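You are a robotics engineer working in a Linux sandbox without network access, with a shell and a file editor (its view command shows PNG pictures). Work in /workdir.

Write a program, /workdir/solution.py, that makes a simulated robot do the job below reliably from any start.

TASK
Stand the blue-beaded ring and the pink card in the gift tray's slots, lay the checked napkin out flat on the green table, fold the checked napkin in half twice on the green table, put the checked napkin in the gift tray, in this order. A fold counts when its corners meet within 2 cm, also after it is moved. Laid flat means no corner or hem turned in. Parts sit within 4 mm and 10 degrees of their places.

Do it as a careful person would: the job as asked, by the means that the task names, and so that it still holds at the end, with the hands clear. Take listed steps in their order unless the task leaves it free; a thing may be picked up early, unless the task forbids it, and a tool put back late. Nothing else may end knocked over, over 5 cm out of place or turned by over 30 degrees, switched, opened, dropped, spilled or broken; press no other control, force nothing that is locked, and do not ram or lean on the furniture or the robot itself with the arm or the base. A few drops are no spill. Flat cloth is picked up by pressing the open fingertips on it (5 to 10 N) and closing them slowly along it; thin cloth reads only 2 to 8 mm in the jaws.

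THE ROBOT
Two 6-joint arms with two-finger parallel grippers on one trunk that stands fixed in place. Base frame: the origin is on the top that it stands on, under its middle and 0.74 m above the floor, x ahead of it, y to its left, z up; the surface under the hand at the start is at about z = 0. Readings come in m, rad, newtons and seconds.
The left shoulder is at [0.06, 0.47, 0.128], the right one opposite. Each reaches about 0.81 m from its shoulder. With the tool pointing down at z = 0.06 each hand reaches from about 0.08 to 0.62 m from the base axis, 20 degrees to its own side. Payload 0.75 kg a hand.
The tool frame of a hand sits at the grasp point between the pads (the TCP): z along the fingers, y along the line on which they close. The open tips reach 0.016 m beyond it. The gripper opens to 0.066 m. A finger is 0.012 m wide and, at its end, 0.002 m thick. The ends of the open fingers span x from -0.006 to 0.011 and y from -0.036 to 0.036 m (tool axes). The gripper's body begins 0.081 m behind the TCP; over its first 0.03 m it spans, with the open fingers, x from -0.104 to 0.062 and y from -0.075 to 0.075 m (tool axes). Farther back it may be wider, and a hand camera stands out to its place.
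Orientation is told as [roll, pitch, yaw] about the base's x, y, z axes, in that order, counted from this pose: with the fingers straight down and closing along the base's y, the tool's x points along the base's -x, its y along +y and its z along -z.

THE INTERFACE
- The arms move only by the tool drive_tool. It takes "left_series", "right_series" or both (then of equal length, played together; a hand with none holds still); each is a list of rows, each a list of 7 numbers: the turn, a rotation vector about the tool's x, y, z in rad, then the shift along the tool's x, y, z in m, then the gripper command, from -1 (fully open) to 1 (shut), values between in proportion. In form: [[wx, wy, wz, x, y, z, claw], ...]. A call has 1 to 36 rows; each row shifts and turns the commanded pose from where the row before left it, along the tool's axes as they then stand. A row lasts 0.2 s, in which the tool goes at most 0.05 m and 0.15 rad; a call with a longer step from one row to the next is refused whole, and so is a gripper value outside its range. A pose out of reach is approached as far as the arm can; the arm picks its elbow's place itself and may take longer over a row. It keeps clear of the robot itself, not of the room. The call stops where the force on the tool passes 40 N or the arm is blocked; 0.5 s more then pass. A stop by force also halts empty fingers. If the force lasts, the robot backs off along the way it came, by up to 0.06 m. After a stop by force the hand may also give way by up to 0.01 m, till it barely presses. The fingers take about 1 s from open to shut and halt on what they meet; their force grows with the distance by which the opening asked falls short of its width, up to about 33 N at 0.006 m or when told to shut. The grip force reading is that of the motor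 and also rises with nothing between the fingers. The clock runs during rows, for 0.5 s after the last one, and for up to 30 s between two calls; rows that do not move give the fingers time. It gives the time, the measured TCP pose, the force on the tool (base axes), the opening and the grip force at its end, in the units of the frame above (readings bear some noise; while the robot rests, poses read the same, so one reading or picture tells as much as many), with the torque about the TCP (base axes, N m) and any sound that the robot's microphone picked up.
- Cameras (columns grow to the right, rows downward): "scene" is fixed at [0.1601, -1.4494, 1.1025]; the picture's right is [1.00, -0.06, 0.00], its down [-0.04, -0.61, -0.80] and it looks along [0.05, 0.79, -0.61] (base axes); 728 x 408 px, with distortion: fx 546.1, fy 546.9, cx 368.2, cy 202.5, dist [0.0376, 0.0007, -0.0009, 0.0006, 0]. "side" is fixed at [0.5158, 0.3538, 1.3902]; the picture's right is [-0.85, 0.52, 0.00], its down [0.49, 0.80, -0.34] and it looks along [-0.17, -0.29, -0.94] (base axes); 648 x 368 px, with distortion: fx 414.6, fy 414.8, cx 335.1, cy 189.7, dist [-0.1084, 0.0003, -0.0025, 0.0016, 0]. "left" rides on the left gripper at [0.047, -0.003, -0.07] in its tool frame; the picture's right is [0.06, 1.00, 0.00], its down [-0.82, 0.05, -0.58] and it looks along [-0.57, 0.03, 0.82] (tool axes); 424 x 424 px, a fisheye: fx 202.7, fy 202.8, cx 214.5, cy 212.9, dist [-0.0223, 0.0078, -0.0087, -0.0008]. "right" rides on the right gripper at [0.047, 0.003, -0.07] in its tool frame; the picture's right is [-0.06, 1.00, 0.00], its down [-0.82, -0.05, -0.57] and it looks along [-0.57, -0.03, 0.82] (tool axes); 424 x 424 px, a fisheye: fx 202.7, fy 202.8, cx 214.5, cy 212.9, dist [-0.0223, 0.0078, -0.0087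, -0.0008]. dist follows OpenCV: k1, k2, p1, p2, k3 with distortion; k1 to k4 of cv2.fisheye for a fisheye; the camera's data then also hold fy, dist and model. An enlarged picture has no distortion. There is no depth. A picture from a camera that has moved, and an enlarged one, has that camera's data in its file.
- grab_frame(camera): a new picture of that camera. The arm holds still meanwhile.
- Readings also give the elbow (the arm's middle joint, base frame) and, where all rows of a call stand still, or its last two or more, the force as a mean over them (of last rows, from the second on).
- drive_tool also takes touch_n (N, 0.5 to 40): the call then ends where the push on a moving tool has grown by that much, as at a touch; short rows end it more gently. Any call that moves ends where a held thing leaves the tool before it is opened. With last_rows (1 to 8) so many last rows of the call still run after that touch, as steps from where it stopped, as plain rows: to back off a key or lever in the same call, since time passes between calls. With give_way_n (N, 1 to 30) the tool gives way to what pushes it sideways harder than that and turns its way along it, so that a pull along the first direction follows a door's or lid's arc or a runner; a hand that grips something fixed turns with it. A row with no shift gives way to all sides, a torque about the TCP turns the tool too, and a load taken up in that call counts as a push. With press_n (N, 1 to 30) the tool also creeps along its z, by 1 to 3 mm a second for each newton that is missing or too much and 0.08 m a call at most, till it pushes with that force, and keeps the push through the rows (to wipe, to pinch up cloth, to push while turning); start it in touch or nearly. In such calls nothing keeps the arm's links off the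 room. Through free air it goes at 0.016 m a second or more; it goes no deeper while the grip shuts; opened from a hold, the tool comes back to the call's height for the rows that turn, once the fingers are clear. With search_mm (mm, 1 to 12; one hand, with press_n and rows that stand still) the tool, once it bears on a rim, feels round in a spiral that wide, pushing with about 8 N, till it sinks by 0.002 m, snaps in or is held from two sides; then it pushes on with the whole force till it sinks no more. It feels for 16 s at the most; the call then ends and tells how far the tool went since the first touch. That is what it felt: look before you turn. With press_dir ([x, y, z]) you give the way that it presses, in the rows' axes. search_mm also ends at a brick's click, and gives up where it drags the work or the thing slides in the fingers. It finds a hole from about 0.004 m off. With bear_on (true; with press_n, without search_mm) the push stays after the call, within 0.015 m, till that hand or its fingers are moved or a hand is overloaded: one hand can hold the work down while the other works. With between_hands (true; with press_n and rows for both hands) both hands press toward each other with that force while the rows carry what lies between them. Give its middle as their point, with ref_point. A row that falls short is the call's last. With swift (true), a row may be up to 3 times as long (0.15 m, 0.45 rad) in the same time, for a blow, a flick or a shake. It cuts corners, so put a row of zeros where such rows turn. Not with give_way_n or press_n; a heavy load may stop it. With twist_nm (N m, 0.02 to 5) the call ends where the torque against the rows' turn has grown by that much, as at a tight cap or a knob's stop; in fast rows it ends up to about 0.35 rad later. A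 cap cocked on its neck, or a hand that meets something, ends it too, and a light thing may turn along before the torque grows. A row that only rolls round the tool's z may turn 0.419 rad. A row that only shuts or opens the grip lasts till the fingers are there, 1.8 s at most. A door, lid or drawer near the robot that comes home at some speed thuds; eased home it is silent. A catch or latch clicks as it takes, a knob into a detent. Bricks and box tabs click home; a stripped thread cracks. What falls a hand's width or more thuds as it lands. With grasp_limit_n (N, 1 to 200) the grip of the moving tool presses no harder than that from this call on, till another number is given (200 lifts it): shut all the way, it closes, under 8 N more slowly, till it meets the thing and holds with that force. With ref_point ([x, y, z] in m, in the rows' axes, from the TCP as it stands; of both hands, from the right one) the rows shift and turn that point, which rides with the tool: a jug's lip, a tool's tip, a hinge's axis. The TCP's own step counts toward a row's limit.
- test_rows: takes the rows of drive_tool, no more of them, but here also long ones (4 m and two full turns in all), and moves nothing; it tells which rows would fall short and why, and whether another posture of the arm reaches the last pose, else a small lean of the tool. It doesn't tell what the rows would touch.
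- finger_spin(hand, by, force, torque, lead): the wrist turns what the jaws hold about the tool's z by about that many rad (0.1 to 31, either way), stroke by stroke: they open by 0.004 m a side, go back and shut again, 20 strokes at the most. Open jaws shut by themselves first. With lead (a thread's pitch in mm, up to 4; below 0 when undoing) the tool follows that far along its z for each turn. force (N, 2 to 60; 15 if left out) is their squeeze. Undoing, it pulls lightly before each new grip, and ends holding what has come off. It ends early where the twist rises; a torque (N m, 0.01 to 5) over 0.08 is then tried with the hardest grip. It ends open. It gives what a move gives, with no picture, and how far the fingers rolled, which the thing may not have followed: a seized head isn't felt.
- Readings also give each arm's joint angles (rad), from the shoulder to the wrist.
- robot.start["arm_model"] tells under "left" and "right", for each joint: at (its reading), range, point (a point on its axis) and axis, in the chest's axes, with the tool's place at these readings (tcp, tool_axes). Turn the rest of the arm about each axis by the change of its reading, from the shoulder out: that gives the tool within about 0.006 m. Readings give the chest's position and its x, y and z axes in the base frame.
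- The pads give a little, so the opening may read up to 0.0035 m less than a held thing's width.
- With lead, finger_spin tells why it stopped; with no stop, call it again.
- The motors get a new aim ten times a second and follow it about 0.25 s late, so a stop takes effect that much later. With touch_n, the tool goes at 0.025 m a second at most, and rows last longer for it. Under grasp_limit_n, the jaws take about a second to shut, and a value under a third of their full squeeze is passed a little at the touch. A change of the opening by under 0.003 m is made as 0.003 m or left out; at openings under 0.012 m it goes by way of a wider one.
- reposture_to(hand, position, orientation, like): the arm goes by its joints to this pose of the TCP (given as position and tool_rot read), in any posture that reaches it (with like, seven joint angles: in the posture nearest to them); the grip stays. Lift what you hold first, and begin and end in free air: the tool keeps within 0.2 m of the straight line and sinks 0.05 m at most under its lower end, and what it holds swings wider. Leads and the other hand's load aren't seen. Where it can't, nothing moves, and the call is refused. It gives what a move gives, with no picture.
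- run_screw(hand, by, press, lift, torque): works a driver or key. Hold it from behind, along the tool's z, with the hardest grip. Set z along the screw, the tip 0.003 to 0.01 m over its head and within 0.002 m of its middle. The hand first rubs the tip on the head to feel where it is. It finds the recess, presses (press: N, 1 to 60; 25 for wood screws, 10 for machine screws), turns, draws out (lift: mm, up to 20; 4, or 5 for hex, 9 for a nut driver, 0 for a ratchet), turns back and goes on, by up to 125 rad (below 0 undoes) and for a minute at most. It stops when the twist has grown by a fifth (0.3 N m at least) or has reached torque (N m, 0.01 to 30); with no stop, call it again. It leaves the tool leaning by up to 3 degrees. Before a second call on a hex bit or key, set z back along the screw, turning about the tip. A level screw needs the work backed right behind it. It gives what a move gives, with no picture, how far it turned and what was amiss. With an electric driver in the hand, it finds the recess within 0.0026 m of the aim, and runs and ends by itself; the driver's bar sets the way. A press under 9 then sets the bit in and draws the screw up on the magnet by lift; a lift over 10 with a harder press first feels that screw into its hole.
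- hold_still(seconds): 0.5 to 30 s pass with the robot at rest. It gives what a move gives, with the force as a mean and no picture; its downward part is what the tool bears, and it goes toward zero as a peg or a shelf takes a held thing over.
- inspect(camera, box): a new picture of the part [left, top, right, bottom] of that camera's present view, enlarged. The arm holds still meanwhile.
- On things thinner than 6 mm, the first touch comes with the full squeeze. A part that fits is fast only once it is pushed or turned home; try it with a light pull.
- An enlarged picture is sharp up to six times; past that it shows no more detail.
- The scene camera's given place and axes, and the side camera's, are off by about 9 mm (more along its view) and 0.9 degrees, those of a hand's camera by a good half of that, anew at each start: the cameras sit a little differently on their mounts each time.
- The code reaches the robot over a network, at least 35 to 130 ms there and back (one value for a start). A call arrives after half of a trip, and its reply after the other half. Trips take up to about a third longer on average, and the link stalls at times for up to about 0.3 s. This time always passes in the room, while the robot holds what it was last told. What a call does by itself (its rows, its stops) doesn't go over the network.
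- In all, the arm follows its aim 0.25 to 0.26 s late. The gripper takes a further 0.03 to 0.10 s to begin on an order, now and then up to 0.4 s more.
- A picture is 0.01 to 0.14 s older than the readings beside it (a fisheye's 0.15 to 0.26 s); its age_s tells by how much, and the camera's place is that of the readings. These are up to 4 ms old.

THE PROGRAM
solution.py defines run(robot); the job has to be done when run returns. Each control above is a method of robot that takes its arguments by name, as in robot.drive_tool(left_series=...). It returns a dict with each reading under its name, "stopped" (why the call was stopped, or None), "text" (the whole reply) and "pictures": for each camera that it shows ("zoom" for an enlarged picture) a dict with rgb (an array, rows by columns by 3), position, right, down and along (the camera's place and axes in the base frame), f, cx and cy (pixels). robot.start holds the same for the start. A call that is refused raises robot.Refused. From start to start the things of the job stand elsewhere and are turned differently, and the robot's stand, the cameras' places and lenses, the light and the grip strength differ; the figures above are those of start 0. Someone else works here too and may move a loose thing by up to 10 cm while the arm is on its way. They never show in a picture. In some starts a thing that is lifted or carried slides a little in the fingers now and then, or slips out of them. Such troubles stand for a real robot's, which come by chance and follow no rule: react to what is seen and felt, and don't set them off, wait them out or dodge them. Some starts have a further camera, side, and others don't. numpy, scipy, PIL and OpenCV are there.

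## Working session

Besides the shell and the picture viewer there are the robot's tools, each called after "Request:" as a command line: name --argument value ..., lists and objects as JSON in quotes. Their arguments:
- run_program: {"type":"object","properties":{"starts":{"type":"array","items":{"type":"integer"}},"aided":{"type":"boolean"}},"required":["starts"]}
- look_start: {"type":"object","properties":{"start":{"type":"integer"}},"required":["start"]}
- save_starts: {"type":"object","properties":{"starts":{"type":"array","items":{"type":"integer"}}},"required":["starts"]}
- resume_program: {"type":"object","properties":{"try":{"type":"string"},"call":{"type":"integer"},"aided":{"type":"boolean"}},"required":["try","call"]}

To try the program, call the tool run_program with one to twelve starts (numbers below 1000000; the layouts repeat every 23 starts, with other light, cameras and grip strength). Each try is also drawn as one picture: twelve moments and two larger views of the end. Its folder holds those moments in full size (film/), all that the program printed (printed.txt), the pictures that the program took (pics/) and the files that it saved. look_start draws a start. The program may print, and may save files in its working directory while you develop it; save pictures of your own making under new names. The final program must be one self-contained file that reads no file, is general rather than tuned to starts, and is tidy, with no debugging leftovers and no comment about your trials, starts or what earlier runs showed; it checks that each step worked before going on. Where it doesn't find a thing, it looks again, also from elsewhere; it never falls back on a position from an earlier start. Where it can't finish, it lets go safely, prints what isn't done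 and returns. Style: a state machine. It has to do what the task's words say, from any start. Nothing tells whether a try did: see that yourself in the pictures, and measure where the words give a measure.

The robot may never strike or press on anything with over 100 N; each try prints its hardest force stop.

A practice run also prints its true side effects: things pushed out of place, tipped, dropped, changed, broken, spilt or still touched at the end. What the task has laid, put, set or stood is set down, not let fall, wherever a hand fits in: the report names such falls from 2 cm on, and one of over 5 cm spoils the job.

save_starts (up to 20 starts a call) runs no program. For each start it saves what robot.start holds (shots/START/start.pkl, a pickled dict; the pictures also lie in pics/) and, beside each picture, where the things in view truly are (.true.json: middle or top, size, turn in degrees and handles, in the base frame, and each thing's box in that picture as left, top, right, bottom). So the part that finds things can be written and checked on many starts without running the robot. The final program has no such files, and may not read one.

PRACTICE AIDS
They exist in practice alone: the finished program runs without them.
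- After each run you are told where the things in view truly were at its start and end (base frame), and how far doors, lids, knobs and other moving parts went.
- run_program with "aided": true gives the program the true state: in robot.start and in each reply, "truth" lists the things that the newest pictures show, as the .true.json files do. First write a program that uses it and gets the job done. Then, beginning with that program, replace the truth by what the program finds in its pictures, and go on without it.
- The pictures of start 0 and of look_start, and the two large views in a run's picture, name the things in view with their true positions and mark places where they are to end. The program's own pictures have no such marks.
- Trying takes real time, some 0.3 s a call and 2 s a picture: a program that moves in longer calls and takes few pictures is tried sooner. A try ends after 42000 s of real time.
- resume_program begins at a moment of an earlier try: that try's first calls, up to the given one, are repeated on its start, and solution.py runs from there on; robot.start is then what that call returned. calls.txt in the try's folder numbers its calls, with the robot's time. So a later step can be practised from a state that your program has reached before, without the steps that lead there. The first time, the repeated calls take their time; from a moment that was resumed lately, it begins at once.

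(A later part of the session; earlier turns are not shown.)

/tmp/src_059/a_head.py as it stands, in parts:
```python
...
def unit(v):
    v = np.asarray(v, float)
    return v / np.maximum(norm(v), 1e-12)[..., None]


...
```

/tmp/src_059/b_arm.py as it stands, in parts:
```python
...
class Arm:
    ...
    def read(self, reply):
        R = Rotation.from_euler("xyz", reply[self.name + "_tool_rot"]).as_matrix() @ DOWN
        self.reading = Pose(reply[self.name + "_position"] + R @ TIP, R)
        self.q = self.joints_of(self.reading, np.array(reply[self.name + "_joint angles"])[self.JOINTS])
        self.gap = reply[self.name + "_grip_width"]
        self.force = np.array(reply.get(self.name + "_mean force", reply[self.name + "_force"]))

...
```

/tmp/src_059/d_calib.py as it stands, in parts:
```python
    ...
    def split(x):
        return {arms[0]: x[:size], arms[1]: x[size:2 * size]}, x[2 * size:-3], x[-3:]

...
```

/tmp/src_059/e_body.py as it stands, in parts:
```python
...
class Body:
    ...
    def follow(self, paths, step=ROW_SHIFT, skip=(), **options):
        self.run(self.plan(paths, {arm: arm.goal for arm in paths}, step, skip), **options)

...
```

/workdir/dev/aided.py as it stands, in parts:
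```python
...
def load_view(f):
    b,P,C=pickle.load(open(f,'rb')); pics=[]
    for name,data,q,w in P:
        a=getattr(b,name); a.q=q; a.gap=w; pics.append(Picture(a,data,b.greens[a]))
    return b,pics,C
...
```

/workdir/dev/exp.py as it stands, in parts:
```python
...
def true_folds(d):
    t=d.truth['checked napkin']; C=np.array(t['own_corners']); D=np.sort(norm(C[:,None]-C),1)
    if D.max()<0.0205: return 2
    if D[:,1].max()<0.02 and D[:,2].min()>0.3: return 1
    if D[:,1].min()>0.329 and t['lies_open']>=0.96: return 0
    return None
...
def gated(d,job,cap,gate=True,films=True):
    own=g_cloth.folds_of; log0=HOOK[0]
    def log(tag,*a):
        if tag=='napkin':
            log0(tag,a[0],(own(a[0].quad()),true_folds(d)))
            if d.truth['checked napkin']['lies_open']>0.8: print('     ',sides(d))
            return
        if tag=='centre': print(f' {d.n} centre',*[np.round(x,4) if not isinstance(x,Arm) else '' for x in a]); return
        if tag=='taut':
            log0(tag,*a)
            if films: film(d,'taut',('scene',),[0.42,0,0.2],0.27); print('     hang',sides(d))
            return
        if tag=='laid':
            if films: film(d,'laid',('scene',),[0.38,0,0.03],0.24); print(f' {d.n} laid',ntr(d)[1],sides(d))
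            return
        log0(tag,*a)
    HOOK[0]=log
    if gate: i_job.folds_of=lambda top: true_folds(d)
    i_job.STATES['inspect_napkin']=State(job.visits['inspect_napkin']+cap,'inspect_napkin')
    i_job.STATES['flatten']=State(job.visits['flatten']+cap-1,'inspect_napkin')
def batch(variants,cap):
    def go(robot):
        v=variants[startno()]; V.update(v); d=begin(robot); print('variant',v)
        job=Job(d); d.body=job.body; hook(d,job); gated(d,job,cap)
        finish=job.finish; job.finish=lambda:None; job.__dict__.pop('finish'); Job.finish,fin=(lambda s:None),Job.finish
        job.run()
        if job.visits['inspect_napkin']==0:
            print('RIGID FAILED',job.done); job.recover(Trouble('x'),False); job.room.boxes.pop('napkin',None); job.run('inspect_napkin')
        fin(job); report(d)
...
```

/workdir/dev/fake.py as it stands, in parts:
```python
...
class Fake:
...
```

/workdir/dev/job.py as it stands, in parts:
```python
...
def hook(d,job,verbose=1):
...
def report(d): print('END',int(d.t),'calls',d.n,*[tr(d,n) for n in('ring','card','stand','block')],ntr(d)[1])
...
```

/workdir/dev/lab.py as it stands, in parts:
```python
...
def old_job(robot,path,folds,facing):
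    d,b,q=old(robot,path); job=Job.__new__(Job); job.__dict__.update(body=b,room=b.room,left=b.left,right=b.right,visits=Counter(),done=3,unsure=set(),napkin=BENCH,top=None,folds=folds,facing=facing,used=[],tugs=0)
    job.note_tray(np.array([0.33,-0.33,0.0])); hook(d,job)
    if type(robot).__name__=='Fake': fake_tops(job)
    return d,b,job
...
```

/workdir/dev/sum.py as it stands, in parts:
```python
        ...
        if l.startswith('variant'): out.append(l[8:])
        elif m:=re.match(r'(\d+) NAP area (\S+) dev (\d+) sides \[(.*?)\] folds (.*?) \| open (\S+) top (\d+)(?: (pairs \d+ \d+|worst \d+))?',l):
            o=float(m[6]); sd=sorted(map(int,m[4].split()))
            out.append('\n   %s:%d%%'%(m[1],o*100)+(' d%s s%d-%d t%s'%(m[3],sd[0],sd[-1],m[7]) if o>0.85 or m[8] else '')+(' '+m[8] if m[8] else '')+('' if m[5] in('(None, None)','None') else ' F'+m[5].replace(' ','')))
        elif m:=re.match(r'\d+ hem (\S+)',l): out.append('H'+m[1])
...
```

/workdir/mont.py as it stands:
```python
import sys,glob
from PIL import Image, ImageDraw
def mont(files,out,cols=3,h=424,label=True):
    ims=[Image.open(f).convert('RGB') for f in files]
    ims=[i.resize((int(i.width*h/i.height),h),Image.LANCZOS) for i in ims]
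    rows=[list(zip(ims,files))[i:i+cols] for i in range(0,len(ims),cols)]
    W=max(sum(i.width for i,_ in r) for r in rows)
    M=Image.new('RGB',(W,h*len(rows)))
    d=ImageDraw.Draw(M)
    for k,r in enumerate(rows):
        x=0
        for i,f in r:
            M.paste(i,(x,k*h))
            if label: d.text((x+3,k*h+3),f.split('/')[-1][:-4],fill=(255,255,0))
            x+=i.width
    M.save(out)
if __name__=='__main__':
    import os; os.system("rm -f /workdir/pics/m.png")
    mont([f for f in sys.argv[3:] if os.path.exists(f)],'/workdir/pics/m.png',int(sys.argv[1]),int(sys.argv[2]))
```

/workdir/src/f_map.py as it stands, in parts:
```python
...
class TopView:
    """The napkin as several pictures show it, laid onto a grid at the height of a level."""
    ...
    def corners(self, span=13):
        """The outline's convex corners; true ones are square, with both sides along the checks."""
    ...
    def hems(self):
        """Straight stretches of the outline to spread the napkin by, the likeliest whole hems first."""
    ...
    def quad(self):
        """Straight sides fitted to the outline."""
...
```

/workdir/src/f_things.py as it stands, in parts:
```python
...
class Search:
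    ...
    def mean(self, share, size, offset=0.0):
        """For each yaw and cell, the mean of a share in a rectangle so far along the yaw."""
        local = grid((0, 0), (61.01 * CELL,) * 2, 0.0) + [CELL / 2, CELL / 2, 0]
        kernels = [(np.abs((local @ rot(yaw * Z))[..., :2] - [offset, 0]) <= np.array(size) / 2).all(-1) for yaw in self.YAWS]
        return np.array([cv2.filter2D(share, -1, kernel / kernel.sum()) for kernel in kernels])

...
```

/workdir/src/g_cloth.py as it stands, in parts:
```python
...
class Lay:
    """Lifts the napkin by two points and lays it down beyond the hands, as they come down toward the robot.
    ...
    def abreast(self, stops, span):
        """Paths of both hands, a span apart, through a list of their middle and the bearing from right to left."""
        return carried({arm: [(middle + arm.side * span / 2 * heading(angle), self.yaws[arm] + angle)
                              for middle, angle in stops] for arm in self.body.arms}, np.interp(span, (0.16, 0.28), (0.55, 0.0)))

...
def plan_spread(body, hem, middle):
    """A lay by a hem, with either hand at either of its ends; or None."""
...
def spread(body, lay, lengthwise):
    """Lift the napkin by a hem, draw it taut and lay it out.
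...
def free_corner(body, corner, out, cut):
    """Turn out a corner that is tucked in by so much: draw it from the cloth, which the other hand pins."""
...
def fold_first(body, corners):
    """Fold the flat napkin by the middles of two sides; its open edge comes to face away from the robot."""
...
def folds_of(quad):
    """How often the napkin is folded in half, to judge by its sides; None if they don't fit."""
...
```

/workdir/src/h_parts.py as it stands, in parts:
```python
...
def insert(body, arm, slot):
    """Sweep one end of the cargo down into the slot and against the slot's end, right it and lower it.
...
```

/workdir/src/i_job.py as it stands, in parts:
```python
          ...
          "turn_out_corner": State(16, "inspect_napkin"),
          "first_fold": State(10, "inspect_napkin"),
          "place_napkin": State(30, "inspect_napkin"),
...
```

```bash
cd /workdir; cat src/h_parts.py
```

```text
from g_cloth import *

# ---------------------------------------------------------------------------- handling the rigid things

FOOT = 0.078                    # length of the ring's and the card's lower edge
SLOT_LIP, SLOT_FLOOR = 0.025, 0.013

# A hand's pose in a thing's frame, with the opening beforehand and the width that is held.
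Grasp = namedtuple("Grasp", "awkward pose opening width")
# A thing's place in the room, its shape, its height with all on it, its edges, how it may lie, and its grasps.
Item = namedtuple("Item", "place shape top edges spread grasps")
# A thing in a hand: its name, its frame in the hand's, balls round it, and the grasp.
Cargo = namedtuple("Cargo", "name held balls grasp")


def grasps_across(height, depths, opening, width, offsets=(0.0,), askews=(0.0,)):
    """Grasps that close across a thing's length at a height, with the fingertips so much deeper; handiest first."""
    grasps = []
    for lean, depth, offset, askew, turn in itertools.product(np.arange(-12, 13) * 0.075, depths, offsets, askews, (0, np.pi)):
        R = attitude(turn + askew, lean)
        if offset * R[0, 2] < 0.015:
            awkward = 4 * lean ** 2 + 0.5 * lean + 4 * abs(askew) + 40 * abs(offset) + 80 * (depths[0] - depth)
            grasps.append(Grasp(awkward, Pose(offset * X + height * Z + depth * R[:, 2], R), opening, width))
    return sorted(grasps, key=lambda grasp: grasp.awkward)


def grasps_of_posts():
    """Grasps of the two large beads of either post, from aslant, that pass under the medallion."""
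    grasps = []
    for rank, (outward, lean) in enumerate(np.radians([(45, 50), (40, 46), (40, 56), (55, 53)])):
        for side, face, turn in itertools.product((1, -1), (1, -1), (0, np.pi)):
            toward = -face * (np.pi / 2 + side * outward)
            R = attitude(toward + turn, lean, toward)
            grasps.append(Grasp(0.3 * rank + 0.1 * turn, Pose([side * 0.035, 0, 0.042] + 0.005 * R[:, 2], R), 0.028, 0.018))
    return sorted(grasps, key=lambda grasp: grasp.awkward)


def fallen_ring_edges(picture, camera):
    return bead_edges(picture, camera) + ring_edges(picture, camera)[:int(camera[2] > RING.top + 0.02)]


STAND_GRASPS = grasps_across(0.017, [0.008], 0.044, 0.031, offsets=(0.0, 0.03, -0.03))
ITEMS = {"ring": Item("ring", RING, RING.top, ring_edges, STANDING,
                      grasps_across(0.0625, [0.026, 0.012], OPEN, 0.058, askews=(0, 0.25, -0.25, 0.45, -0.45))),
         "fallen ring": Item("ring", RING._replace(size=(0.088, 0.08)), 0.06, fallen_ring_edges, LOOSE, grasps_of_posts()),
         "cornered ring": Item("ring", RING, RING.top, ring_edges, STANDING, grasps_of_posts()),
         "card": Item("stand", STAND, CARD_TOP, wood_edges(STAND), STANDING,
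                      grasps_across(0.05, [0.018, 0.006], 0.02, 0.001, offsets=(0.0, 0.025, -0.025))),
         "full stand": Item("stand", STAND, CARD_TOP, wood_edges(STAND), STANDING, STAND_GRASPS),
         "stand": Item("stand", STAND, STAND.top, wood_edges(STAND), STANDING, STAND_GRASPS),
         "block": Item("block", BLOCK, BLOCK.top, wood_edges(BLOCK), STANDING,
                       grasps_across(0.018, [0.008], 0.052, 0.037, offsets=(0.0, 0.03, -0.03)))}


def look_at(body, arm, target, toward, distance=0.17):
    """A list with a picture of the table round a point, the fingers leaning about toward a bearing; or an empty one."""
    poses, costs = [], []
    for lean, way, turn in itertools.product((0.1, 0.4, 0.7), np.arange(0, 6, np.pi / 4), (0, 1.2, -1.2)):
        R = attitude(bearing(target - arm.shoulder) + turn, lean, way)
        poses.append(Pose(at_height(target, 0.04) - R @ [arm.mount.p[0], 0, distance], R))
        costs.append(3 * norm(lean * heading(way) - 0.35 * heading(toward)))
    for choice in body.ranked(arm, poses, costs)[:4]:
        try:
            body.travel(body.alone(arm, choice.q), widths=None if arm.cargo else {arm: OPEN})
            return [body.look(arm)]
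        except NoWay:
            continue
    return []


def find_tray(body, tray):
    """The tray's x, y and yaw, from looks at where it was and round there."""
    pictures = []
    for shift, toward in ((0 * X, 0.0), (0 * X, 2.5), (0.08 * Y, -1.5), (-0.08 * Y, 1.0), (0.08 * X, 0.5)):
        pictures += look_at(body, body.right, at_height(tray, 0) + shift, toward, 0.24)
        for guess in (tray, guess_tray(pictures)) if len(pictures) > 1 else ():
            seen, agreeing = (None, 0) if guess is None else fit_tray(pictures, guess)
            LOG('tray', seen, agreeing)
            if agreeing > 0.4:
                return seen
    raise Unseen("the tray is nowhere to be seen")


def spot(room, name, pictures, centre, side):
    """A thing's frame in a square round a point, as these pictures show it; or None."""
    if name == "fallen ring":
        return spot_fallen_ring(pictures, room)
    search, item = Search(pictures, room, centre, side), ITEMS[name]
    if name == "ring":
        box = search.ring()
    elif name in ("card", "full stand"):
        box = search.stand()
    else:
        box = search.empty(item.shape, [box for key, box in room.boxes.items() if key in {"stand", "block"} - {item.place}])
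    return box and frame_of(box)


def has_fallen(frame):
    return frame.R[2, 2] < 0.9


def note_place(room, name, frame):
    item = ITEMS["fallen ring" if name.endswith("ring") and has_fallen(frame) else name.replace("fallen ", "")]
    middle = frame.p + frame.R[:, 2] * item.shape.top / 2
    room.frames[item.place] = frame
    room.boxes[item.place] = Box(at_height(middle, 0), bearing(frame.R[:, 0]), item.shape.size, item.top + max(frame.p[2], 0))


def nearest_arm(body, point):
    return min(body.arms, key=lambda arm: norm(point - arm.shoulder))


def confirm(body, name, frame):
    """A thing's frame as a look from close by shows it, or None if it isn't about there."""
    arm = nearest_arm(body, frame.p)
    if not look_at(body, arm, frame.p, bearing(frame.p - arm.shoulder), 0.14):
        return frame
    seen = measure(body, arm, name, frame, (0.01, 0.01, 0.008, 0.05, 0.08, 0.1) if name.endswith("ring") else None)
    if seen is None or has_fallen(seen) or box_distance(body.room.boxes["slots"], at_height(seen.p, 0)) < 0:
        return seen
    return level(seen, 0.0)


def find(body, name, near):
    """Find a thing by looking round a point in widening circles."""
    room, pictures = body.room, []
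    places = [near + radius * heading(angle) for radius, angles in ((0, (0, 0)), (0.12, (0, 2, 4)), (0.3, range(6)))
              for angle in angles]
    for k, place in enumerate(place for place in places if room.on_table(place) > 0.03):
        arm = nearest_arm(body, place)
        pictures += look_at(body, arm, place, bearing(place - arm.shoulder) + 1.5 * (-1) ** k)
        for kind in [name] + ["fallen ring"] * (name == "ring") if len(pictures) > 1 else ():
            frame = spot(room, kind, pictures, near, 0.4 if k < 4 else 0.8)
            frame = frame and confirm(body, kind, frame)
            if frame and name != "ring" and ITEMS[name].place in room.frames:
                frame = max(both_ways(frame), key=lambda way: way.R[:, 0] @ room.frames[ITEMS[name].place].R[:, 0])
            if frame:
                return note_place(room, name, frame)
    raise Unseen(f"the {name} is nowhere to be seen")


def level(frame, z):
    return Pose(at_height(frame.p, z), rot(bearing(frame.R[:, 0]) * Z))


def both_ways(frame, lift=0.0):
    return [compose(frame, Pose(lift * Z, rot(turn * Z))) for turn in (0, np.pi)]


def best_fit(picture, frame, edges, spread, slides=False):
    """Like refine; for a thing that may have slid in the fingers, also from where it may have slid to."""
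    best = refine(picture, frame, edges, spread)
    for x, z in itertools.product((0, 0.012, -0.012), (-0.006, -0.02)) if slides else ():
        if best[1] < 0.7:
            best = max(best, refine(picture, shifted(frame, frame.R @ [x, 0, z]), edges, spread), key=lambda fit: fit[1])
    return best


def measure(body, arm, name, frame, spread=None):
    """A thing's frame as a close look shows it, or None if it isn't about there."""
    item = ITEMS[name]
    picture = body.zoom(arm, frame.p + frame.R[:, 2] * (item.top - 0.02 if name == "fallen ring" else item.shape.top - 0.01), 0.065)
    seen, agreeing = best_fit(picture, frame, item.edges, spread or item.spread, slides=arm.cargo is not None)
    LOG('fit', picture, name, seen, agreeing, frame)
    return seen if agreeing > (0.27 if name == "full stand" else 0.42) else None


def cargo_of(name, grasp, frame_in_hand):
    """A thing in the hand. The card is given by its stand's frame, and lies flat between the pads."""
    held = frame_in_hand
    if name == "card":
        up, across = unit(held.R[:, 2] * [1, 0, 1]), np.sign(held.R[1, 1]) * Y
        held = Pose(held.p * [1, 0, 1] + CARD_FOOT * up, np.array([np.cross(across, up), across, up]).T)
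    ring = name.endswith("ring")
    length, radius, foot = (0.092, 0.011, 0) if ring else (FOOT + 0.004, 0.008, 0) if name == "card" else (0.108, 0.018, -0.004)
    top = RING.top if ring else ITEMS[name].top
    balls = np.array([[x, 0, z, radius] for x in np.linspace(radius - length / 2, length / 2 - radius, 5)
                      for z in np.linspace(foot + radius, max(top - radius, foot + radius), 4)] + [[0, 0, 0.062, 0.03]] * ring)
    return Cargo(name, held, np.c_[held.p + balls[:, :3] @ held.R.T, balls[:, 3]], grasp)


def clear_of(name, frame, pose):
    """How far a hand has to draw back from a grasp till its fingertips are above the thing."""
    return (ITEMS[name].top + max(frame.p[2], 0) + 0.002 - pose.p[2]) / -pose.R[2, 2]


def plan_carry(body, arm, start, goals, gap=0.0, skip=()):
    """Joint angles that carry the cargo from a posture to one of these frames, as low as the way allows.

    Frames near the first one are preferred, and the hand has to be able to draw back from there."""
    name, origin = arm.cargo.name, arm.pose_at(start)
    loose = [*skip, "napkin", "bed", "slots", ITEMS[name].place]
    ends = body.ranked(arm, [compose(goal, inverse(arm.cargo.held)) for goal in goals],
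                       [100 * norm(goal.p - goals[0].p) for goal in goals], ["napkin", ITEMS[name].place])
    ends = [end for _, end, _ in ends[:20]
            if body.ranked(arm, [backed(end, clear_of(name, compose(end, arm.cargo.held), end) + 0.015)], skip=loose)]
    skip = [*skip] if name == "card" else [*skip, ITEMS[name].place]
    for rise, aside, end in itertools.product((0.016, 0.04, 0.065, 0.1), (0, 0.06, -0.06, 0.13, -0.13), ends[:5]):
        z = max(origin.p[2] + rise, end.p[2])
        first, last = Pose(at_height(origin.p, z), origin.R), Pose(at_height(end.p, z), end.R)
        middle = shifted(blend(first, last, 0.5), aside * np.cross(Z, unit(last.p - first.p)))
        try:
            up = body.plan({arm: [first]}, {arm: start}, 0.008, loose)[arm]
            if body.clearance({arm: up[-1]}, skip=skip) < gap:
                continue
            over = body.plan({arm: [middle, last]}, {arm: up[-1]}, 0.025, skip)[arm]
            if min(body.clearance({arm: q}, skip=skip) for q in over) > gap:
                return up + over + body.plan({arm: [end]}, {arm: over[-1]}, 0.008, loose)[arm]
        except NoWay:
            continue
    raise NoWay(f"no free way to carry the {name}")


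def choose_grasp(body, arm, name, goals):
    """The handiest grasp by which a hand can take a thing, and carry it to one of its goals if it has any; or None."""
    item, frame, width = ITEMS[name], body.room.frames[ITEMS[name].place], arm.width
    skip, choices = [item.place, "napkin", "bed"], []
    try:
        for grasp in item.grasps:
            pose, arm.width = compose(frame, grasp.pose), grasp.opening
            if sum(choice.cost < grasp.awkward for choice in choices) > 3 or pose.R[2, 2] > -0.55:
                continue
            here = [body.ranked(arm, [backed(pose, by)], skip=skip) for by in (0, clear_of(name, frame, pose) + 0.025)]
            there = all(here) and body.ranked(arm, [compose(goal, grasp.pose) for goal in goals or [frame]],
                                              [100 * norm(goal.p - goals[0].p) for goal in goals] or None, skip)
            if there:
                choices.append(Choice(grasp.awkward + here[0][0].cost + there[0].cost, grasp, here[0][0].q))
        for _, grasp, q in sorted(choices, key=lambda choice: choice.cost)[:5]:
            arm.width, arm.cargo = grasp.width, cargo_of(name, grasp, inverse(grasp.pose))
            try:
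                if not goals or plan_carry(body, arm, q, goals, 0.005, ["arms"]):
                    return grasp
            except NoWay:
                continue
        return None
    finally:
        arm.width, arm.cargo = width, None


def take(body, arm, name, grasp):
    """Close in on a thing, measuring it on the way, and grasp it."""
    item, room = ITEMS[name], body.room
    frame, skip = room.frames[item.place], [item.place, "napkin", "bed"]
    clear = clear_of(name, frame, compose(frame, grasp.pose))
    above = arm.solve(backed(compose(frame, grasp.pose), clear + 0.025))
    body.travel(body.alone(arm, above), widths={arm: grasp.opening})
    for stops, step in (([clear + 0.012, clear], 0.006), ([0.0], 0.008)):
        frame = measure(body, arm, name, frame)
        if frame is None:
            raise Trouble(f"the {name} is not where it was")
        note_place(room, name, frame)
        body.follow({arm: [backed(compose(frame, grasp.pose), by) for by in stops]}, step=step, rest=1, skip=skip)
    LOG('at', arm, compose(inverse(compose(frame, grasp.pose)), arm.pose))
    body.grip({arm: max(grasp.width - 0.016, 0.0)})
    LOG('gripped', arm)
    frame = -0.009 < arm.gap - grasp.width < 0.002 and measure(body, arm, name, frame, LOOSE if item.place == "ring" else None)
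    if not frame:
        body.grip({arm: grasp.opening})
        body.move({arm: backed(arm.aim, clear + 0.025)}, step=0.015, skip=skip)
        raise Trouble(f"the grasp of the {name} missed")
    note_place(room, "stand" if name == "card" else name, frame)
    room.homes.setdefault(item.place, level(frame, 0.0))
    arm.cargo = cargo_of(name, grasp._replace(width=arm.gap), compose(inverse(arm.pose), frame))


def check_cargo(body, arm):
    """Measure anew how the cargo sits in the hand."""
    name, held, _, grasp = arm.cargo
    seen = measure(body, arm, name, compose(arm.pose, held), LOOSE)
    if seen is None:
        raise Trouble(f"the {name} is not in the hand as it was grasped")
    arm.cargo = cargo_of(name, grasp, compose(inverse(arm.pose), seen))


def carry(body, arm, goals):
    plan = plan_carry(body, arm, arm.goal, goals)
    if arm.cargo.name != "card":
        body.room.boxes.pop(ITEMS[arm.cargo.name].place, None)
    body.run({arm: plan}, rest=1)


def let_go(body, arm):
    """Open the jaws, draw back and note where the cargo stands; returns its frame.

    The ring tips over easily, so the open jaws are first centred over its foot."""
    name, held, _, grasp = arm.cargo
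    frame, skip = compose(arm.pose, held), [ITEMS[name].place, "napkin", "bed", "slots"]
    arm.cargo = None
    if name != "card":
        note_place(body.room, name, frame)
    body.grip({arm: grasp.opening}, pace=0.004)
    arm.push = np.zeros(3)
    seen = name == "ring" and measure(body, arm, name, frame, LOOSE)
    if seen:
        frame, across = seen, arm.pose.R[:, 1]
        off = (seen.p + RIM[0, 2] * Z - arm.pose.p) @ across
        LOG('centre', off)
        body.settle({arm: shifted(arm.pose, off * across)}, 0.0012, 2, skip)
    body.move({arm: backed(arm.aim, clear_of(name.replace("fallen ", ""), frame, arm.aim) + 0.025)},
              step=0.008, rest=1, skip=skip)
    return frame


def put_down(body, arm):
    """Stand the cargo on the table right below."""
    name, held = arm.cargo.name, arm.cargo.held
    frame = compose(arm.aim, held)
    body.follow({arm: [compose(level(frame, z), inverse(held)) for z in (0.008, 0.002)]},
                step=0.004, free=False, skip=["napkin"])
    body.bear_down([arm], 3)
    LOG('down', arm, compose(arm.pose, held))
    note_place(body.room, name, level(let_go(body, arm), 0.0))


def bring(body, arm, name, goals):
    """Move a thing to one of its goals; tells whether this hand can."""
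    if arm.cargo is None:
        grasp = choose_grasp(body, arm, name, goals)
        if grasp is None:
            return False
        take(body, arm, name, grasp)
    carry(body, arm, goals)
    check_cargo(body, arm)
    put_down(body, arm)
    return True


def nudge_path(body, arm, frame, push, inward):
    """Poses of the shut fingers, in the stand's frame, that push its end on one side of the middle; or None."""
    along, skip, starts, costs = np.sign(push) * X, ["stand", "napkin"], [], []
    for off, yaw, lean, aside in itertools.product((0.005, 0.0), (np.pi / 2, -np.pi / 2), (0.45, 0.6, 0.75), (0.7, 1.0, 1.6)):
        R = attitude(yaw, lean, bearing(along + aside * inward))
        leading = 0.005 * np.sign(R[:, 0] @ along) * R[:, 0]
        starts.append(compose(frame, Pose(0.012 * Z - (STAND.size[0] / 2 + 0.016) * along + off * inward - leading, R)))
        costs.append(-1000 * off)
    for _, start, q in body.ranked(arm, starts, costs, skip):
        last = shifted(start, push * frame.R[:, 0])
        path = [backed(start, 0.09), start, shifted(last, 0.012 * frame.R @ along), last, backed(last, 0.09)]
        try:
            rows = body.plan({arm: path}, {arm: q}, 0.02, skip + ["arms"])[arm]
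        except NoWay:
            continue
        if all(arm.margin(row) > 0.04 and body.room.clearance(arm.balls(row), skip=skip) > 0.003 for row in rows):
            return [compose(inverse(frame), pose) for pose in path]
    return None


def plan_nudge(body, arm):
    """The lengthwise push, veering from the arm's base, after which the stand is surest to be within a grasp."""
    room, frame, width, options = body.room, body.room.frames["stand"], arm.width, []
    inward = np.sign((arm.shoulder - frame.p) @ frame.R[:, 1]) * Y
    for push in (0.05, -0.05, 0.07, -0.07, 0.09, -0.09, 0.03, -0.03):
        outcomes = [compose(frame, Pose(0.9 * push * X - 0.01 * veer * abs(push) * inward, rot(-veer * push * inward[1] * Z)))
                    for veer in (0.0, 2.0, 4.0)]
        arm.width, graspable = 0.0, 0
        path = nudge_path(body, arm, frame, push, inward)
        for outcome in outcomes if path else ():
            note_place(room, "full stand", outcome)
            corners = rectangle(outcome.p, bearing(outcome.R[:, 0]), STAND.size, 0.0)
            if room.distance(corners, ["stand", "napkin"]).min() > 0.005:
                graspable += choose_grasp(body, arm, "full stand", []) is not None
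        options.append((graspable - 5 * abs(push), push, path))
        if graspable == 3:
            break
    arm.width = width
    note_place(room, "full stand", frame)
    merit, push, path = max(options, key=lambda option: option[0])
    if merit < 0:
        raise Trouble("the card is out of reach")
    return push, path


def nudge_stand(body, arm):
    """Push the stand out from beside an arm's base."""
    room = body.room
    note_place(room, "full stand", confirm(body, "full stand", room.frames["stand"]) or room.frames["stand"])
    push, path = plan_nudge(body, arm)
    body.travel(body.alone(arm, arm.solve(compose(room.frames["stand"], path[0]))), widths={arm: 0.0})
    frame = measure(body, arm, "full stand", room.frames["stand"])
    if frame is None:
        raise Trouble("the stand is not where it was")
    frame = level(frame, 0.0)
    room.homes.setdefault("stand", frame)
    body.follow({arm: [compose(frame, pose) for pose in path]}, step=0.008, free=False, skip=["stand", "napkin"])
    note_place(room, "full stand", shifted(frame, push * frame.R[:, 0]))
    find(body, "full stand", room.frames["stand"].p)


def places_near(frame):
    """Frames just above the table, at this one and then a little off it."""
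    return [shifted(frame, 0.012 * Z)] + [
        Pose(frame.p + radius * heading(angle) + 0.012 * Z, rot(turn * Z) @ frame.R)
        for radius, turn in ((0.012, 0), (0.024, 0), (0.028, 0.25), (0.028, -0.25), (0.034, 0), (0.038, 0.25), (0.038, -0.25))
        for angle in np.arange(8) * np.pi / 4]


def hand_over_places(room, name):
    """Frames just above free table between the hands."""
    places = [np.array([x, y, 0.0]) for x in (0.26, 0.21, 0.31, 0.36) for y in (-0.01, -0.06)]
    place = max(places, key=lambda p: min(room.distance(p, [ITEMS[name].place]), 0.12) - 0.1 * norm(p - places[0]))
    return [Pose(place + 0.012 * Z, rot(yaw * Z)) for yaw in np.arange(0, 6.2, np.pi / 4)]


def places_aside(room, frame):
    """Frames just above free table, near a block's and clear of the work with the napkin."""
    points = grid((0.3, 0.3), (0.6, 0.5), 0.0)[::10, ::10].reshape(-1, 3)
    goals = []
    for turn in (0, np.pi / 4, -np.pi / 4, np.pi / 2):
        yaw = bearing(frame.R[:, 0]) + turn
        corners = points[:, None] + rectangle((0, 0), yaw, BLOCK.size, 0.0)
        corners = np.concatenate([corners, (corners + np.roll(corners, 1, 1)) / 2], 1)
        room_left = np.minimum(box_distance(WORK, corners) + 0.015, room.distance(corners, ["block"])).min(1)
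        cost = norm(points - frame.p) + 10 * np.maximum(0.035 - room_left, 0) + 0.03 * abs(turn)
        goals += [(cost[i], Pose(points[i] + 0.012 * Z, rot(yaw * Z))) for i in np.argsort(cost)[:3]]
    return [goal for _, goal in sorted(goals, key=lambda goal: goal[0])]


# ---------------------------------------------------------------------------- the tray's slots


def insert(body, arm, slot):
    """Sweep one end of the cargo down into the slot and against the slot's end, right it and lower it.

    Tells whether it came to rest on the slot's floor; if not, it is lifted out again."""
    held = max(both_ways(arm.cargo.held), key=lambda way: (arm.pose.R @ way.R[:, 0]) @ slot.R[:, 0])

    def pose(along, z, tilt):
        corner = Pose(np.array([FOOT / 2 + along, 0, z]), rot(tilt * Y))
        return compose(compose(compose(slot, corner), Pose(-FOOT / 2 * X, np.eye(3))), inverse(held))

    def state(tag):  # dev
        LOG('slot', arm, tag, compose(inverse(slot), compose(compose(arm.pose, held), Pose(FOOT / 2 * X, np.eye(3)))))

    skip, tilt, dip = ["slots", "bed", ITEMS[arm.cargo.name].place], 0.12, SLOT_LIP - 0.005
    body.follow({arm: [pose(-0.03, 0.042, tilt), pose(-0.026, 0.034, tilt)]}, step=0.005, rest=1, skip=skip)
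    body.settle({arm: pose(-0.023, 0.033, tilt)}, tries=2, skip=skip)
    state('hover')  # dev
    body.follow({arm: [pose(-0.007, SLOT_LIP - 0.002, tilt), pose(0.0025, dip, tilt)]}, step=0.002, free=False, skip=skip)
    state('slid')  # dev
    body.follow({arm: [pose(0.0025, dip, t) for t in np.linspace(tilt, 0, 7)[1:]] + [pose(0.0025, dip - 0.003, 0.0)]},
                step=0.002, free=False, skip=skip)
    body.move({arm: pose(0.0, SLOT_FLOOR + 0.001, 0.0)}, step=0.002, free=False, skip=skip)
    body.bear_down([arm], 2)
    state('home')  # dev
    if compose(arm.pose, held).p[2] < (SLOT_FLOOR + SLOT_LIP) / 2:
        return True
    arm.push = np.zeros(3)
    body.move({arm: pose(0.0, 0.046, 0.0)}, step=0.005, rest=1, skip=skip)
    return False


def measure_slot(body, arm, name, slot):
    """The slot's frame as the hand that holds its part sees it."""
    beside = at_height(slot.p - compose(arm.pose, arm.cargo.held).p, 0)
    picture = body.zoom(arm, slot.p + 0.03 * Z + beside, 0.05)
    seen, agreeing = refine(picture, slot, slot_edges(name), (0.005, 0.005, 0.001, 1e-4, 1e-4, 0.02), arm.load)
    LOG('fit', picture, 'slot', seen, agreeing, slot)
    if agreeing < 0.25:
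        raise Trouble(f"the {name}'s slot is not where it was")
    return Pose(at_height(seen.p, 0), seen.R) if agreeing > 0.45 else slot


def slot_in(body, arm, name, slot):
    """Stand a part in its slot. Returns the slot's frame as seen, or None if this hand can't take the part."""
    if arm.cargo is None:
        grasp = choose_grasp(body, arm, name, both_ways(slot, 0.046))
        if grasp is None:
            return None
        take(body, arm, name, grasp)
    short = -0.03 * np.sign(arm.cargo.held.R[0, 0]) * X * (name == "ring")
    carry(body, arm, [compose(frame, Pose(short, np.eye(3))) for frame in both_ways(slot, 0.046)])
    if name == "ring":
        check_cargo(body, arm)
    slot = measure_slot(body, arm, name, slot)
    if not insert(body, arm, slot):
        raise Trouble(f"the {name} did not go home in its slot")
    let_go(body, arm)
    if name == "card":
        body.room.boxes["card"] = Box(slot.p, bearing(slot.R[:, 0]), (FOOT, 0.01), SLOT_FLOOR + CARD_SIZE[1])
    return slot


def is_seated(frame, slot):
    middle = compose(inverse(slot), compose(frame, Pose(0.034 * Z, np.eye(3))))
    off = np.abs(middle.p - (SLOT_FLOOR + 0.034) * Z)
    return (off < [0.007, 0.006, 0.0055]).all() and min(abs(middle.R[0, 0]), middle.R[2, 2]) > 0.99


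def card_in_slot(body, arm, slot):
    """The card's frame as seen from over the napkin's bed, or None if it isn't about in its slot."""
    across = np.cross(slot.R[:, 0], Z)
    choices = body.ranked(arm, [Pose(slot.p - 0.07 * across + 0.11 * Z, attitude(bearing(across), lean)) for lean in (0, 0.2, 0.4)])
    body.travel(body.alone(arm, choices[0].q), widths={arm: OPEN})
    picture = body.zoom(arm, slot.p + 0.05 * Z, 0.07)
    seen, agreeing = refine(picture, shifted(slot, SLOT_FLOOR * Z), card_edges, (0.005, 0.002, 0.005, 0.05, 0.08, 0.03))
    LOG('fit', picture, 'card', seen, agreeing, shifted(slot, SLOT_FLOOR * Z))
    return seen if agreeing > 0.45 else None


def retake_card(body, arm, seen):
    """Grasp the card that stands askew in its slot."""
    grasp, skip = ITEMS["card"].grasps[0], ["card", "slots"]
    middle = compose(seen, Pose(0.032 * Z, np.eye(3))).p
    choices = body.ranked(arm, [Pose(middle, attitude(bearing(way.R[:, 0]))) for way in both_ways(seen)], skip=skip)
    if not choices:
        raise NoWay("the card is out of reach")
    body.travel(body.alone(arm, arm.solve(backed(choices[0].pose, 0.06))), widths={arm: grasp.opening})
    body.move({arm: choices[0].pose}, step=0.008, rest=1, skip=skip)
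    body.grip({arm: 0.0})
    del body.room.boxes["card"]
    arm.cargo = cargo_of("card", grasp, compose(inverse(arm.pose), shifted(seen, -CARD_FOOT * seen.R[:, 2])))
```

```bash
cd /workdir; cat > /tmp/t_dry2.py <<'E'
import sys; sys.path[:0]=['/workdir','/workdir/dev','/workdir/src']
from job import *
from fake import Fake
import g_cloth
def load(s,n):
    b,pics,C=load_view(f'/workdir/runs/032_start{s}/v/{n:03d}_top.pkl'); tv=TopView(pics,b.room)
    r=Fake(s%23); r.body=b; b.robot=r
    for a in b.arms: a.cargo=None
    return b,tv,r
def taut(s):
    s.body.follow(s.abreast(s.up[-1:]*2,s.span+0.014),step=0.004,free=False); return s.span+0.012
Lay.draw_taut=taut
for s,n in((23,201),(23,248),(37,268),(44,321),(34,225)):
    b,tv,r=load(s,n); t=time.time()
    for h in tv.hems()[:10]:
        lay=plan_spread(b,h,tv.middle)
        if lay: break
    spread(b,lay,h.lengthwise); print(s,n,'spread',h.lengthwise,lay.neat,round(r.t),'cpu',round(time.time()-t,1))
    b,tv,r=load(s,n); q=tv.quad()
    if folds_of(q)==0:
        t=time.time(); fold_first(b,q.corners); print('  fold',round(r.t),round(time.time()-t,1))
    for k in range(4):
        b,tv,r=load(s,n)
        try: free_corner(b,q.corners[k],unit(q.corners[k]-q.corners.mean(0)),0.015); print('  corner',k,q.corners[k].round(2),round(r.t))
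        except Trouble as e: print('  corner',k,q.corners[k].round(2),e)
E
python /tmp/t_dry2.py
```

```text
23 201 spread True True 33 cpu 1.3
  corner 0 [0.18 0.14 0.  ] 15
  corner 1 [ 0.14 -0.1   0.  ] 15
  corner 2 [ 0.49 -0.06  0.  ] 14
  corner 3 [0.46 0.17 0.  ] 14
23 248 spread True True 29 cpu 1.0
  corner 0 [ 0.16 -0.16  0.  ] 15
  corner 1 [ 0.49 -0.17  0.  ] 14
  corner 2 [0.49 0.17 0.  ] 14
  corner 3 [0.16 0.18 0.  ] 15
37 268 spread True True 29 cpu 1.0
  fold 23 0.8
  corner 0 [0.15 0.17 0.  ] 15
  corner 1 [ 0.15 -0.17  0.  ] 15
  corner 2 [ 0.49 -0.16  0.  ] 14
  corner 3 [0.49 0.18 0.  ] 14
44 321 spread True True 31 cpu 1.2
  fold 23 0.8
  corner 0 [0.15 0.16 0.  ] 15
  corner 1 [ 0.17 -0.18  0.  ] 15
  corner 2 [ 0.51 -0.18  0.  ] 17
  corner 3 [0.49 0.17 0.  ] 14
34 225 spread True True 34 cpu 2.0
  fold 23 1.1
  corner 0 [ 0.15 -0.18  0.  ] 15
  corner 1 [ 0.49 -0.17  0.  ] 14
  corner 2 [0.49 0.17 0.  ] 14
  corner 3 [0.15 0.18 0.  ] 15
```

```bash
cd /workdir; python - <<'E'
import re
s=open('dev/exp.py').read()
s=s.replace("if gate: i_job.folds_of=lambda top: true_folds(d)","if gate: i_job.folds_of=lambda quad: true_folds(d)")
s=s.replace("hook(d,job); gated(d,job,cap)","hook(d,job); gated(d,job,cap,gate=False)")
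open('dev/exp.py','w').write(s)
s=open('dev/sum.py').read()
s=s.replace(r"""(?: (pairs \d+ \d+|worst \d+))?',l):""",r"""(?: (pairs \d+ \d+|worst \d+))?.*cuts \[(.*?)\]',l):""")
s=s.replace("""(' d%s s%d-%d t%s'%(m[3],sd[0],sd[-1],m[7])""","""(' d%s s%d-%d t%s c%d'%(m[3],sd[0],sd[-1],m[7],max(map(int,m[9].split())))""")
s=s.replace("""        elif re.match(r'\\d+ trail',l): out.append('T')""","""        elif re.match(r'\\d+ trail',l): out.append('T')
        elif m:=re.match(r'\\d+ t\\d+ == (turn_out_corner|first_fold|place_napkin|second_fold|stow_napkin)',l): out.append({'turn_out_corner':'TUG','first_fold':'FOLD1','place_napkin':'slide','second_fold':'FOLD2','stow_napkin':'STOW'}[m[1]])""")
open('dev/sum.py','w').write(s)
E
cat > solution.py <<'E'
import sys; sys.path.insert(0,'/workdir/dev')
from lab import *
@guarded
def run(robot):
    d,b,job=old_job(robot,'/workdir/runs/012_start6/fold0.pkl',0,X)
    gated(d,job,3,gate=False); job.visits['flatten']=1
    i_job.STATES['flatten']=State(4,'inspect_napkin'); Job.finish=lambda s:None
    for s in('first_fold',): i_job.STATES[s]=State(0,None)
    hems=TopView.hems
    def far(s):
        H=hems(s)
        if s.area<0.07: H=[h for h in H if h.lengthwise and min(g.p[0] for g in h.grips)>s.middle[0]+0.03]
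        return H
    TopView.hems=far
    job.run('inspect_napkin'); report(d)
E
```

```text
(no output)
```

Request:
resume_program --try "012_start6" --call 124 --aided true

```text
start 6: the program ran to its end; ended at 312 s after 73 calls; force stops 0; side effects: none; picture: runs/060_start6/film.png
truly, at the start (base frame, m): blue-beaded ring middle [0.127, 0.292, 0.038], turned 159.0 degrees; pink card middle [0.236, 0.428, 0.038], turned -68.0 degrees; checked napkin middle [0.408, 0.293, 0.024], its own corners [[0.302, 0.297, 0.009], [0.389, 0.221, 0.001], [0.391, 0.221, 0.019], [0.433, 0.418, 0.003]], 19% lying open; green table top [0.33, 0.005, 0.0], turned -90.0 degrees; gift tray top [0.305, -0.33, 0.005], turned -90.0 degrees; card stand middle [0.237, 0.429, 0.013], turned -68.0 degrees; ring block middle [0.21, 0.275, 0.015], turned -90.0 degrees; gift tray middle [0.33, -0.33, 0.016], turned -90.0 degrees
truly, at the end (base frame, m): blue-beaded ring middle [0.127, 0.292, 0.038], turned 159.0 degrees; pink card middle [0.236, 0.428, 0.038], turned -68.0 degrees; checked napkin middle [0.291, -0.006, 0.002], its own corners [[0.211, 0.167, 0.001], [0.456, 0.159, 0.005], [0.445, -0.183, 0.009], [0.186, -0.114, 0.001]], 83% lying open; green table top [0.33, 0.005, 0.0], turned -90.0 degrees; gift tray top [0.305, -0.33, 0.005], turned -90.0 degrees; ring block middle [0.21, 0.275, 0.015], turned -90.0 degrees; gift tray middle [0.33, -0.33, 0.016], turned -90.0 degrees; card stand middle [0.237, 0.429, 0.013], turned -68.0 degrees
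```

```bash
cd /workdir; cat runs/060_start6/out.txt; ls runs/060_start6/v; python mont.py 4 400 runs/060_start6/v/*.png
```

```text
124 t193 == inspect_napkin
 127 NAP area 0.0594 dev 3 sides [346 171 346 172] folds (1, 1) | open 0.50 top 16 pairs 7 8 [ 393 -173    3] [ 386 -174    1] [390 161   4] [390 168   1] cuts [3 1 6 7]
127 t195 == flatten
 127 hem 2.37L [ 380 -141] [380 139]
 134 pinch [[-0.5, 0.2, -1.9], [-1.2, 0.2, -1.0]] [0.0019, 0.002] [0.0019, 0.002]
 138 span 0.235 -> 0.269 [0.0019, 0.002]
     hang 2:[ 391 -179   99] 3:[ 442 -140  404] 0:[435 132 413] 1:[413 155  95]
 142 laid open 0.85 top 26 3:[ 231 -151    2] 2:[ 487 -170    1] 1:[478 170   7] 0:[227 132   3]
 146 cloth opened [214 155   4] 0.0459 [ 214 -158    5] 0.0461 | [228 167   2] [476 171   6] [ 486 -167    1] [ 226 -185    0]
148 t231 == inspect_napkin
 151 NAP area 0.1027 dev 3 sides [351 297 342 295] folds (None, None) | open 0.87 top 15 cuts [5 7 4 4]
      3:[ 209 -181    1] 2:[ 469 -165    1] 1:[458 172   7] 0:[214 163   5]
151 t234 == flatten
 151 hem 2.33L [ 456 -135] [446 145]
 158 pinch [[0.3, -0.2, -1.9], [0.1, -2.0, -3.2]] [0.002, 0.002] [0.002, 0.002]
 161 span 0.234 -> 0.252 [0.002, 0.002]
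     hang 3:[ 403 -167   94] 2:[ 438 -129  416] 1:[444 125 396] 0:[392 172  97]
 165 laid open 0.84 top 24 2:[ 230 -127    5] 3:[ 492 -145    1] 0:[463 198   1] 1:[225 141   1]
 171 cloth opened [215 150   5] 0.0462 [ 213 -146    5] 0.0452 | [455 181   1] [229 156   5] [ 226 -169    1] [ 486 -156    1]
173 t272 == inspect_napkin
 176 NAP area 0.1015 dev 4 sides [351 298 340 285] folds (None, None) | open 0.84 top 17 cuts [5 3 2 4]
      2:[ 210 -179    2] 3:[ 468 -169    1] 0:[447 171   1] 1:[210 152   5]
176 t275 == flatten
 176 hem 2.63L [ 455 -139] [432 141]
 183 pinch [[-1.9, -0.4, -2.5], [-0.1, -0.8, -2.1]] [0.0019, 0.0019] [0.0019, 0.0019]
 186 span 0.235 -> 0.252 [0.0019, 0.002]
     hang 2:[ 384 -167  100] 3:[ 434 -111  393] 0:[449 115 407] 1:[395 165 101]
 190 laid open 0.82 top 26 3:[ 209 -111    2] 2:[ 463 -188    9] 1:[476 155   5] 0:[234 139   2]
 195 cloth opened [216 145   4] 0.0461 [ 213 -148    5] 0.0462 | [233 174   1] [477 156   5] [ 462 -184    9] [ 207 -115    1]
END 311 calls 197 ring [127 292  38] y159 t0 card [236 428  38] y-68 t2 stand [237 429  13] y-68 t0 block [210 275  15] y-90 t0 open 0.83 top 23
127_top.pkl
127_top.png
139_taut_scene.png
142_laid_scene.png
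146_opened_scene.png
151_top.pkl
151_top.png
162_taut_scene.png
165_laid_scene.png
171_opened_scene.png
176_top.pkl
176_top.png
187_taut_scene.png
190_laid_scene.png
195_opened_scene.png
```

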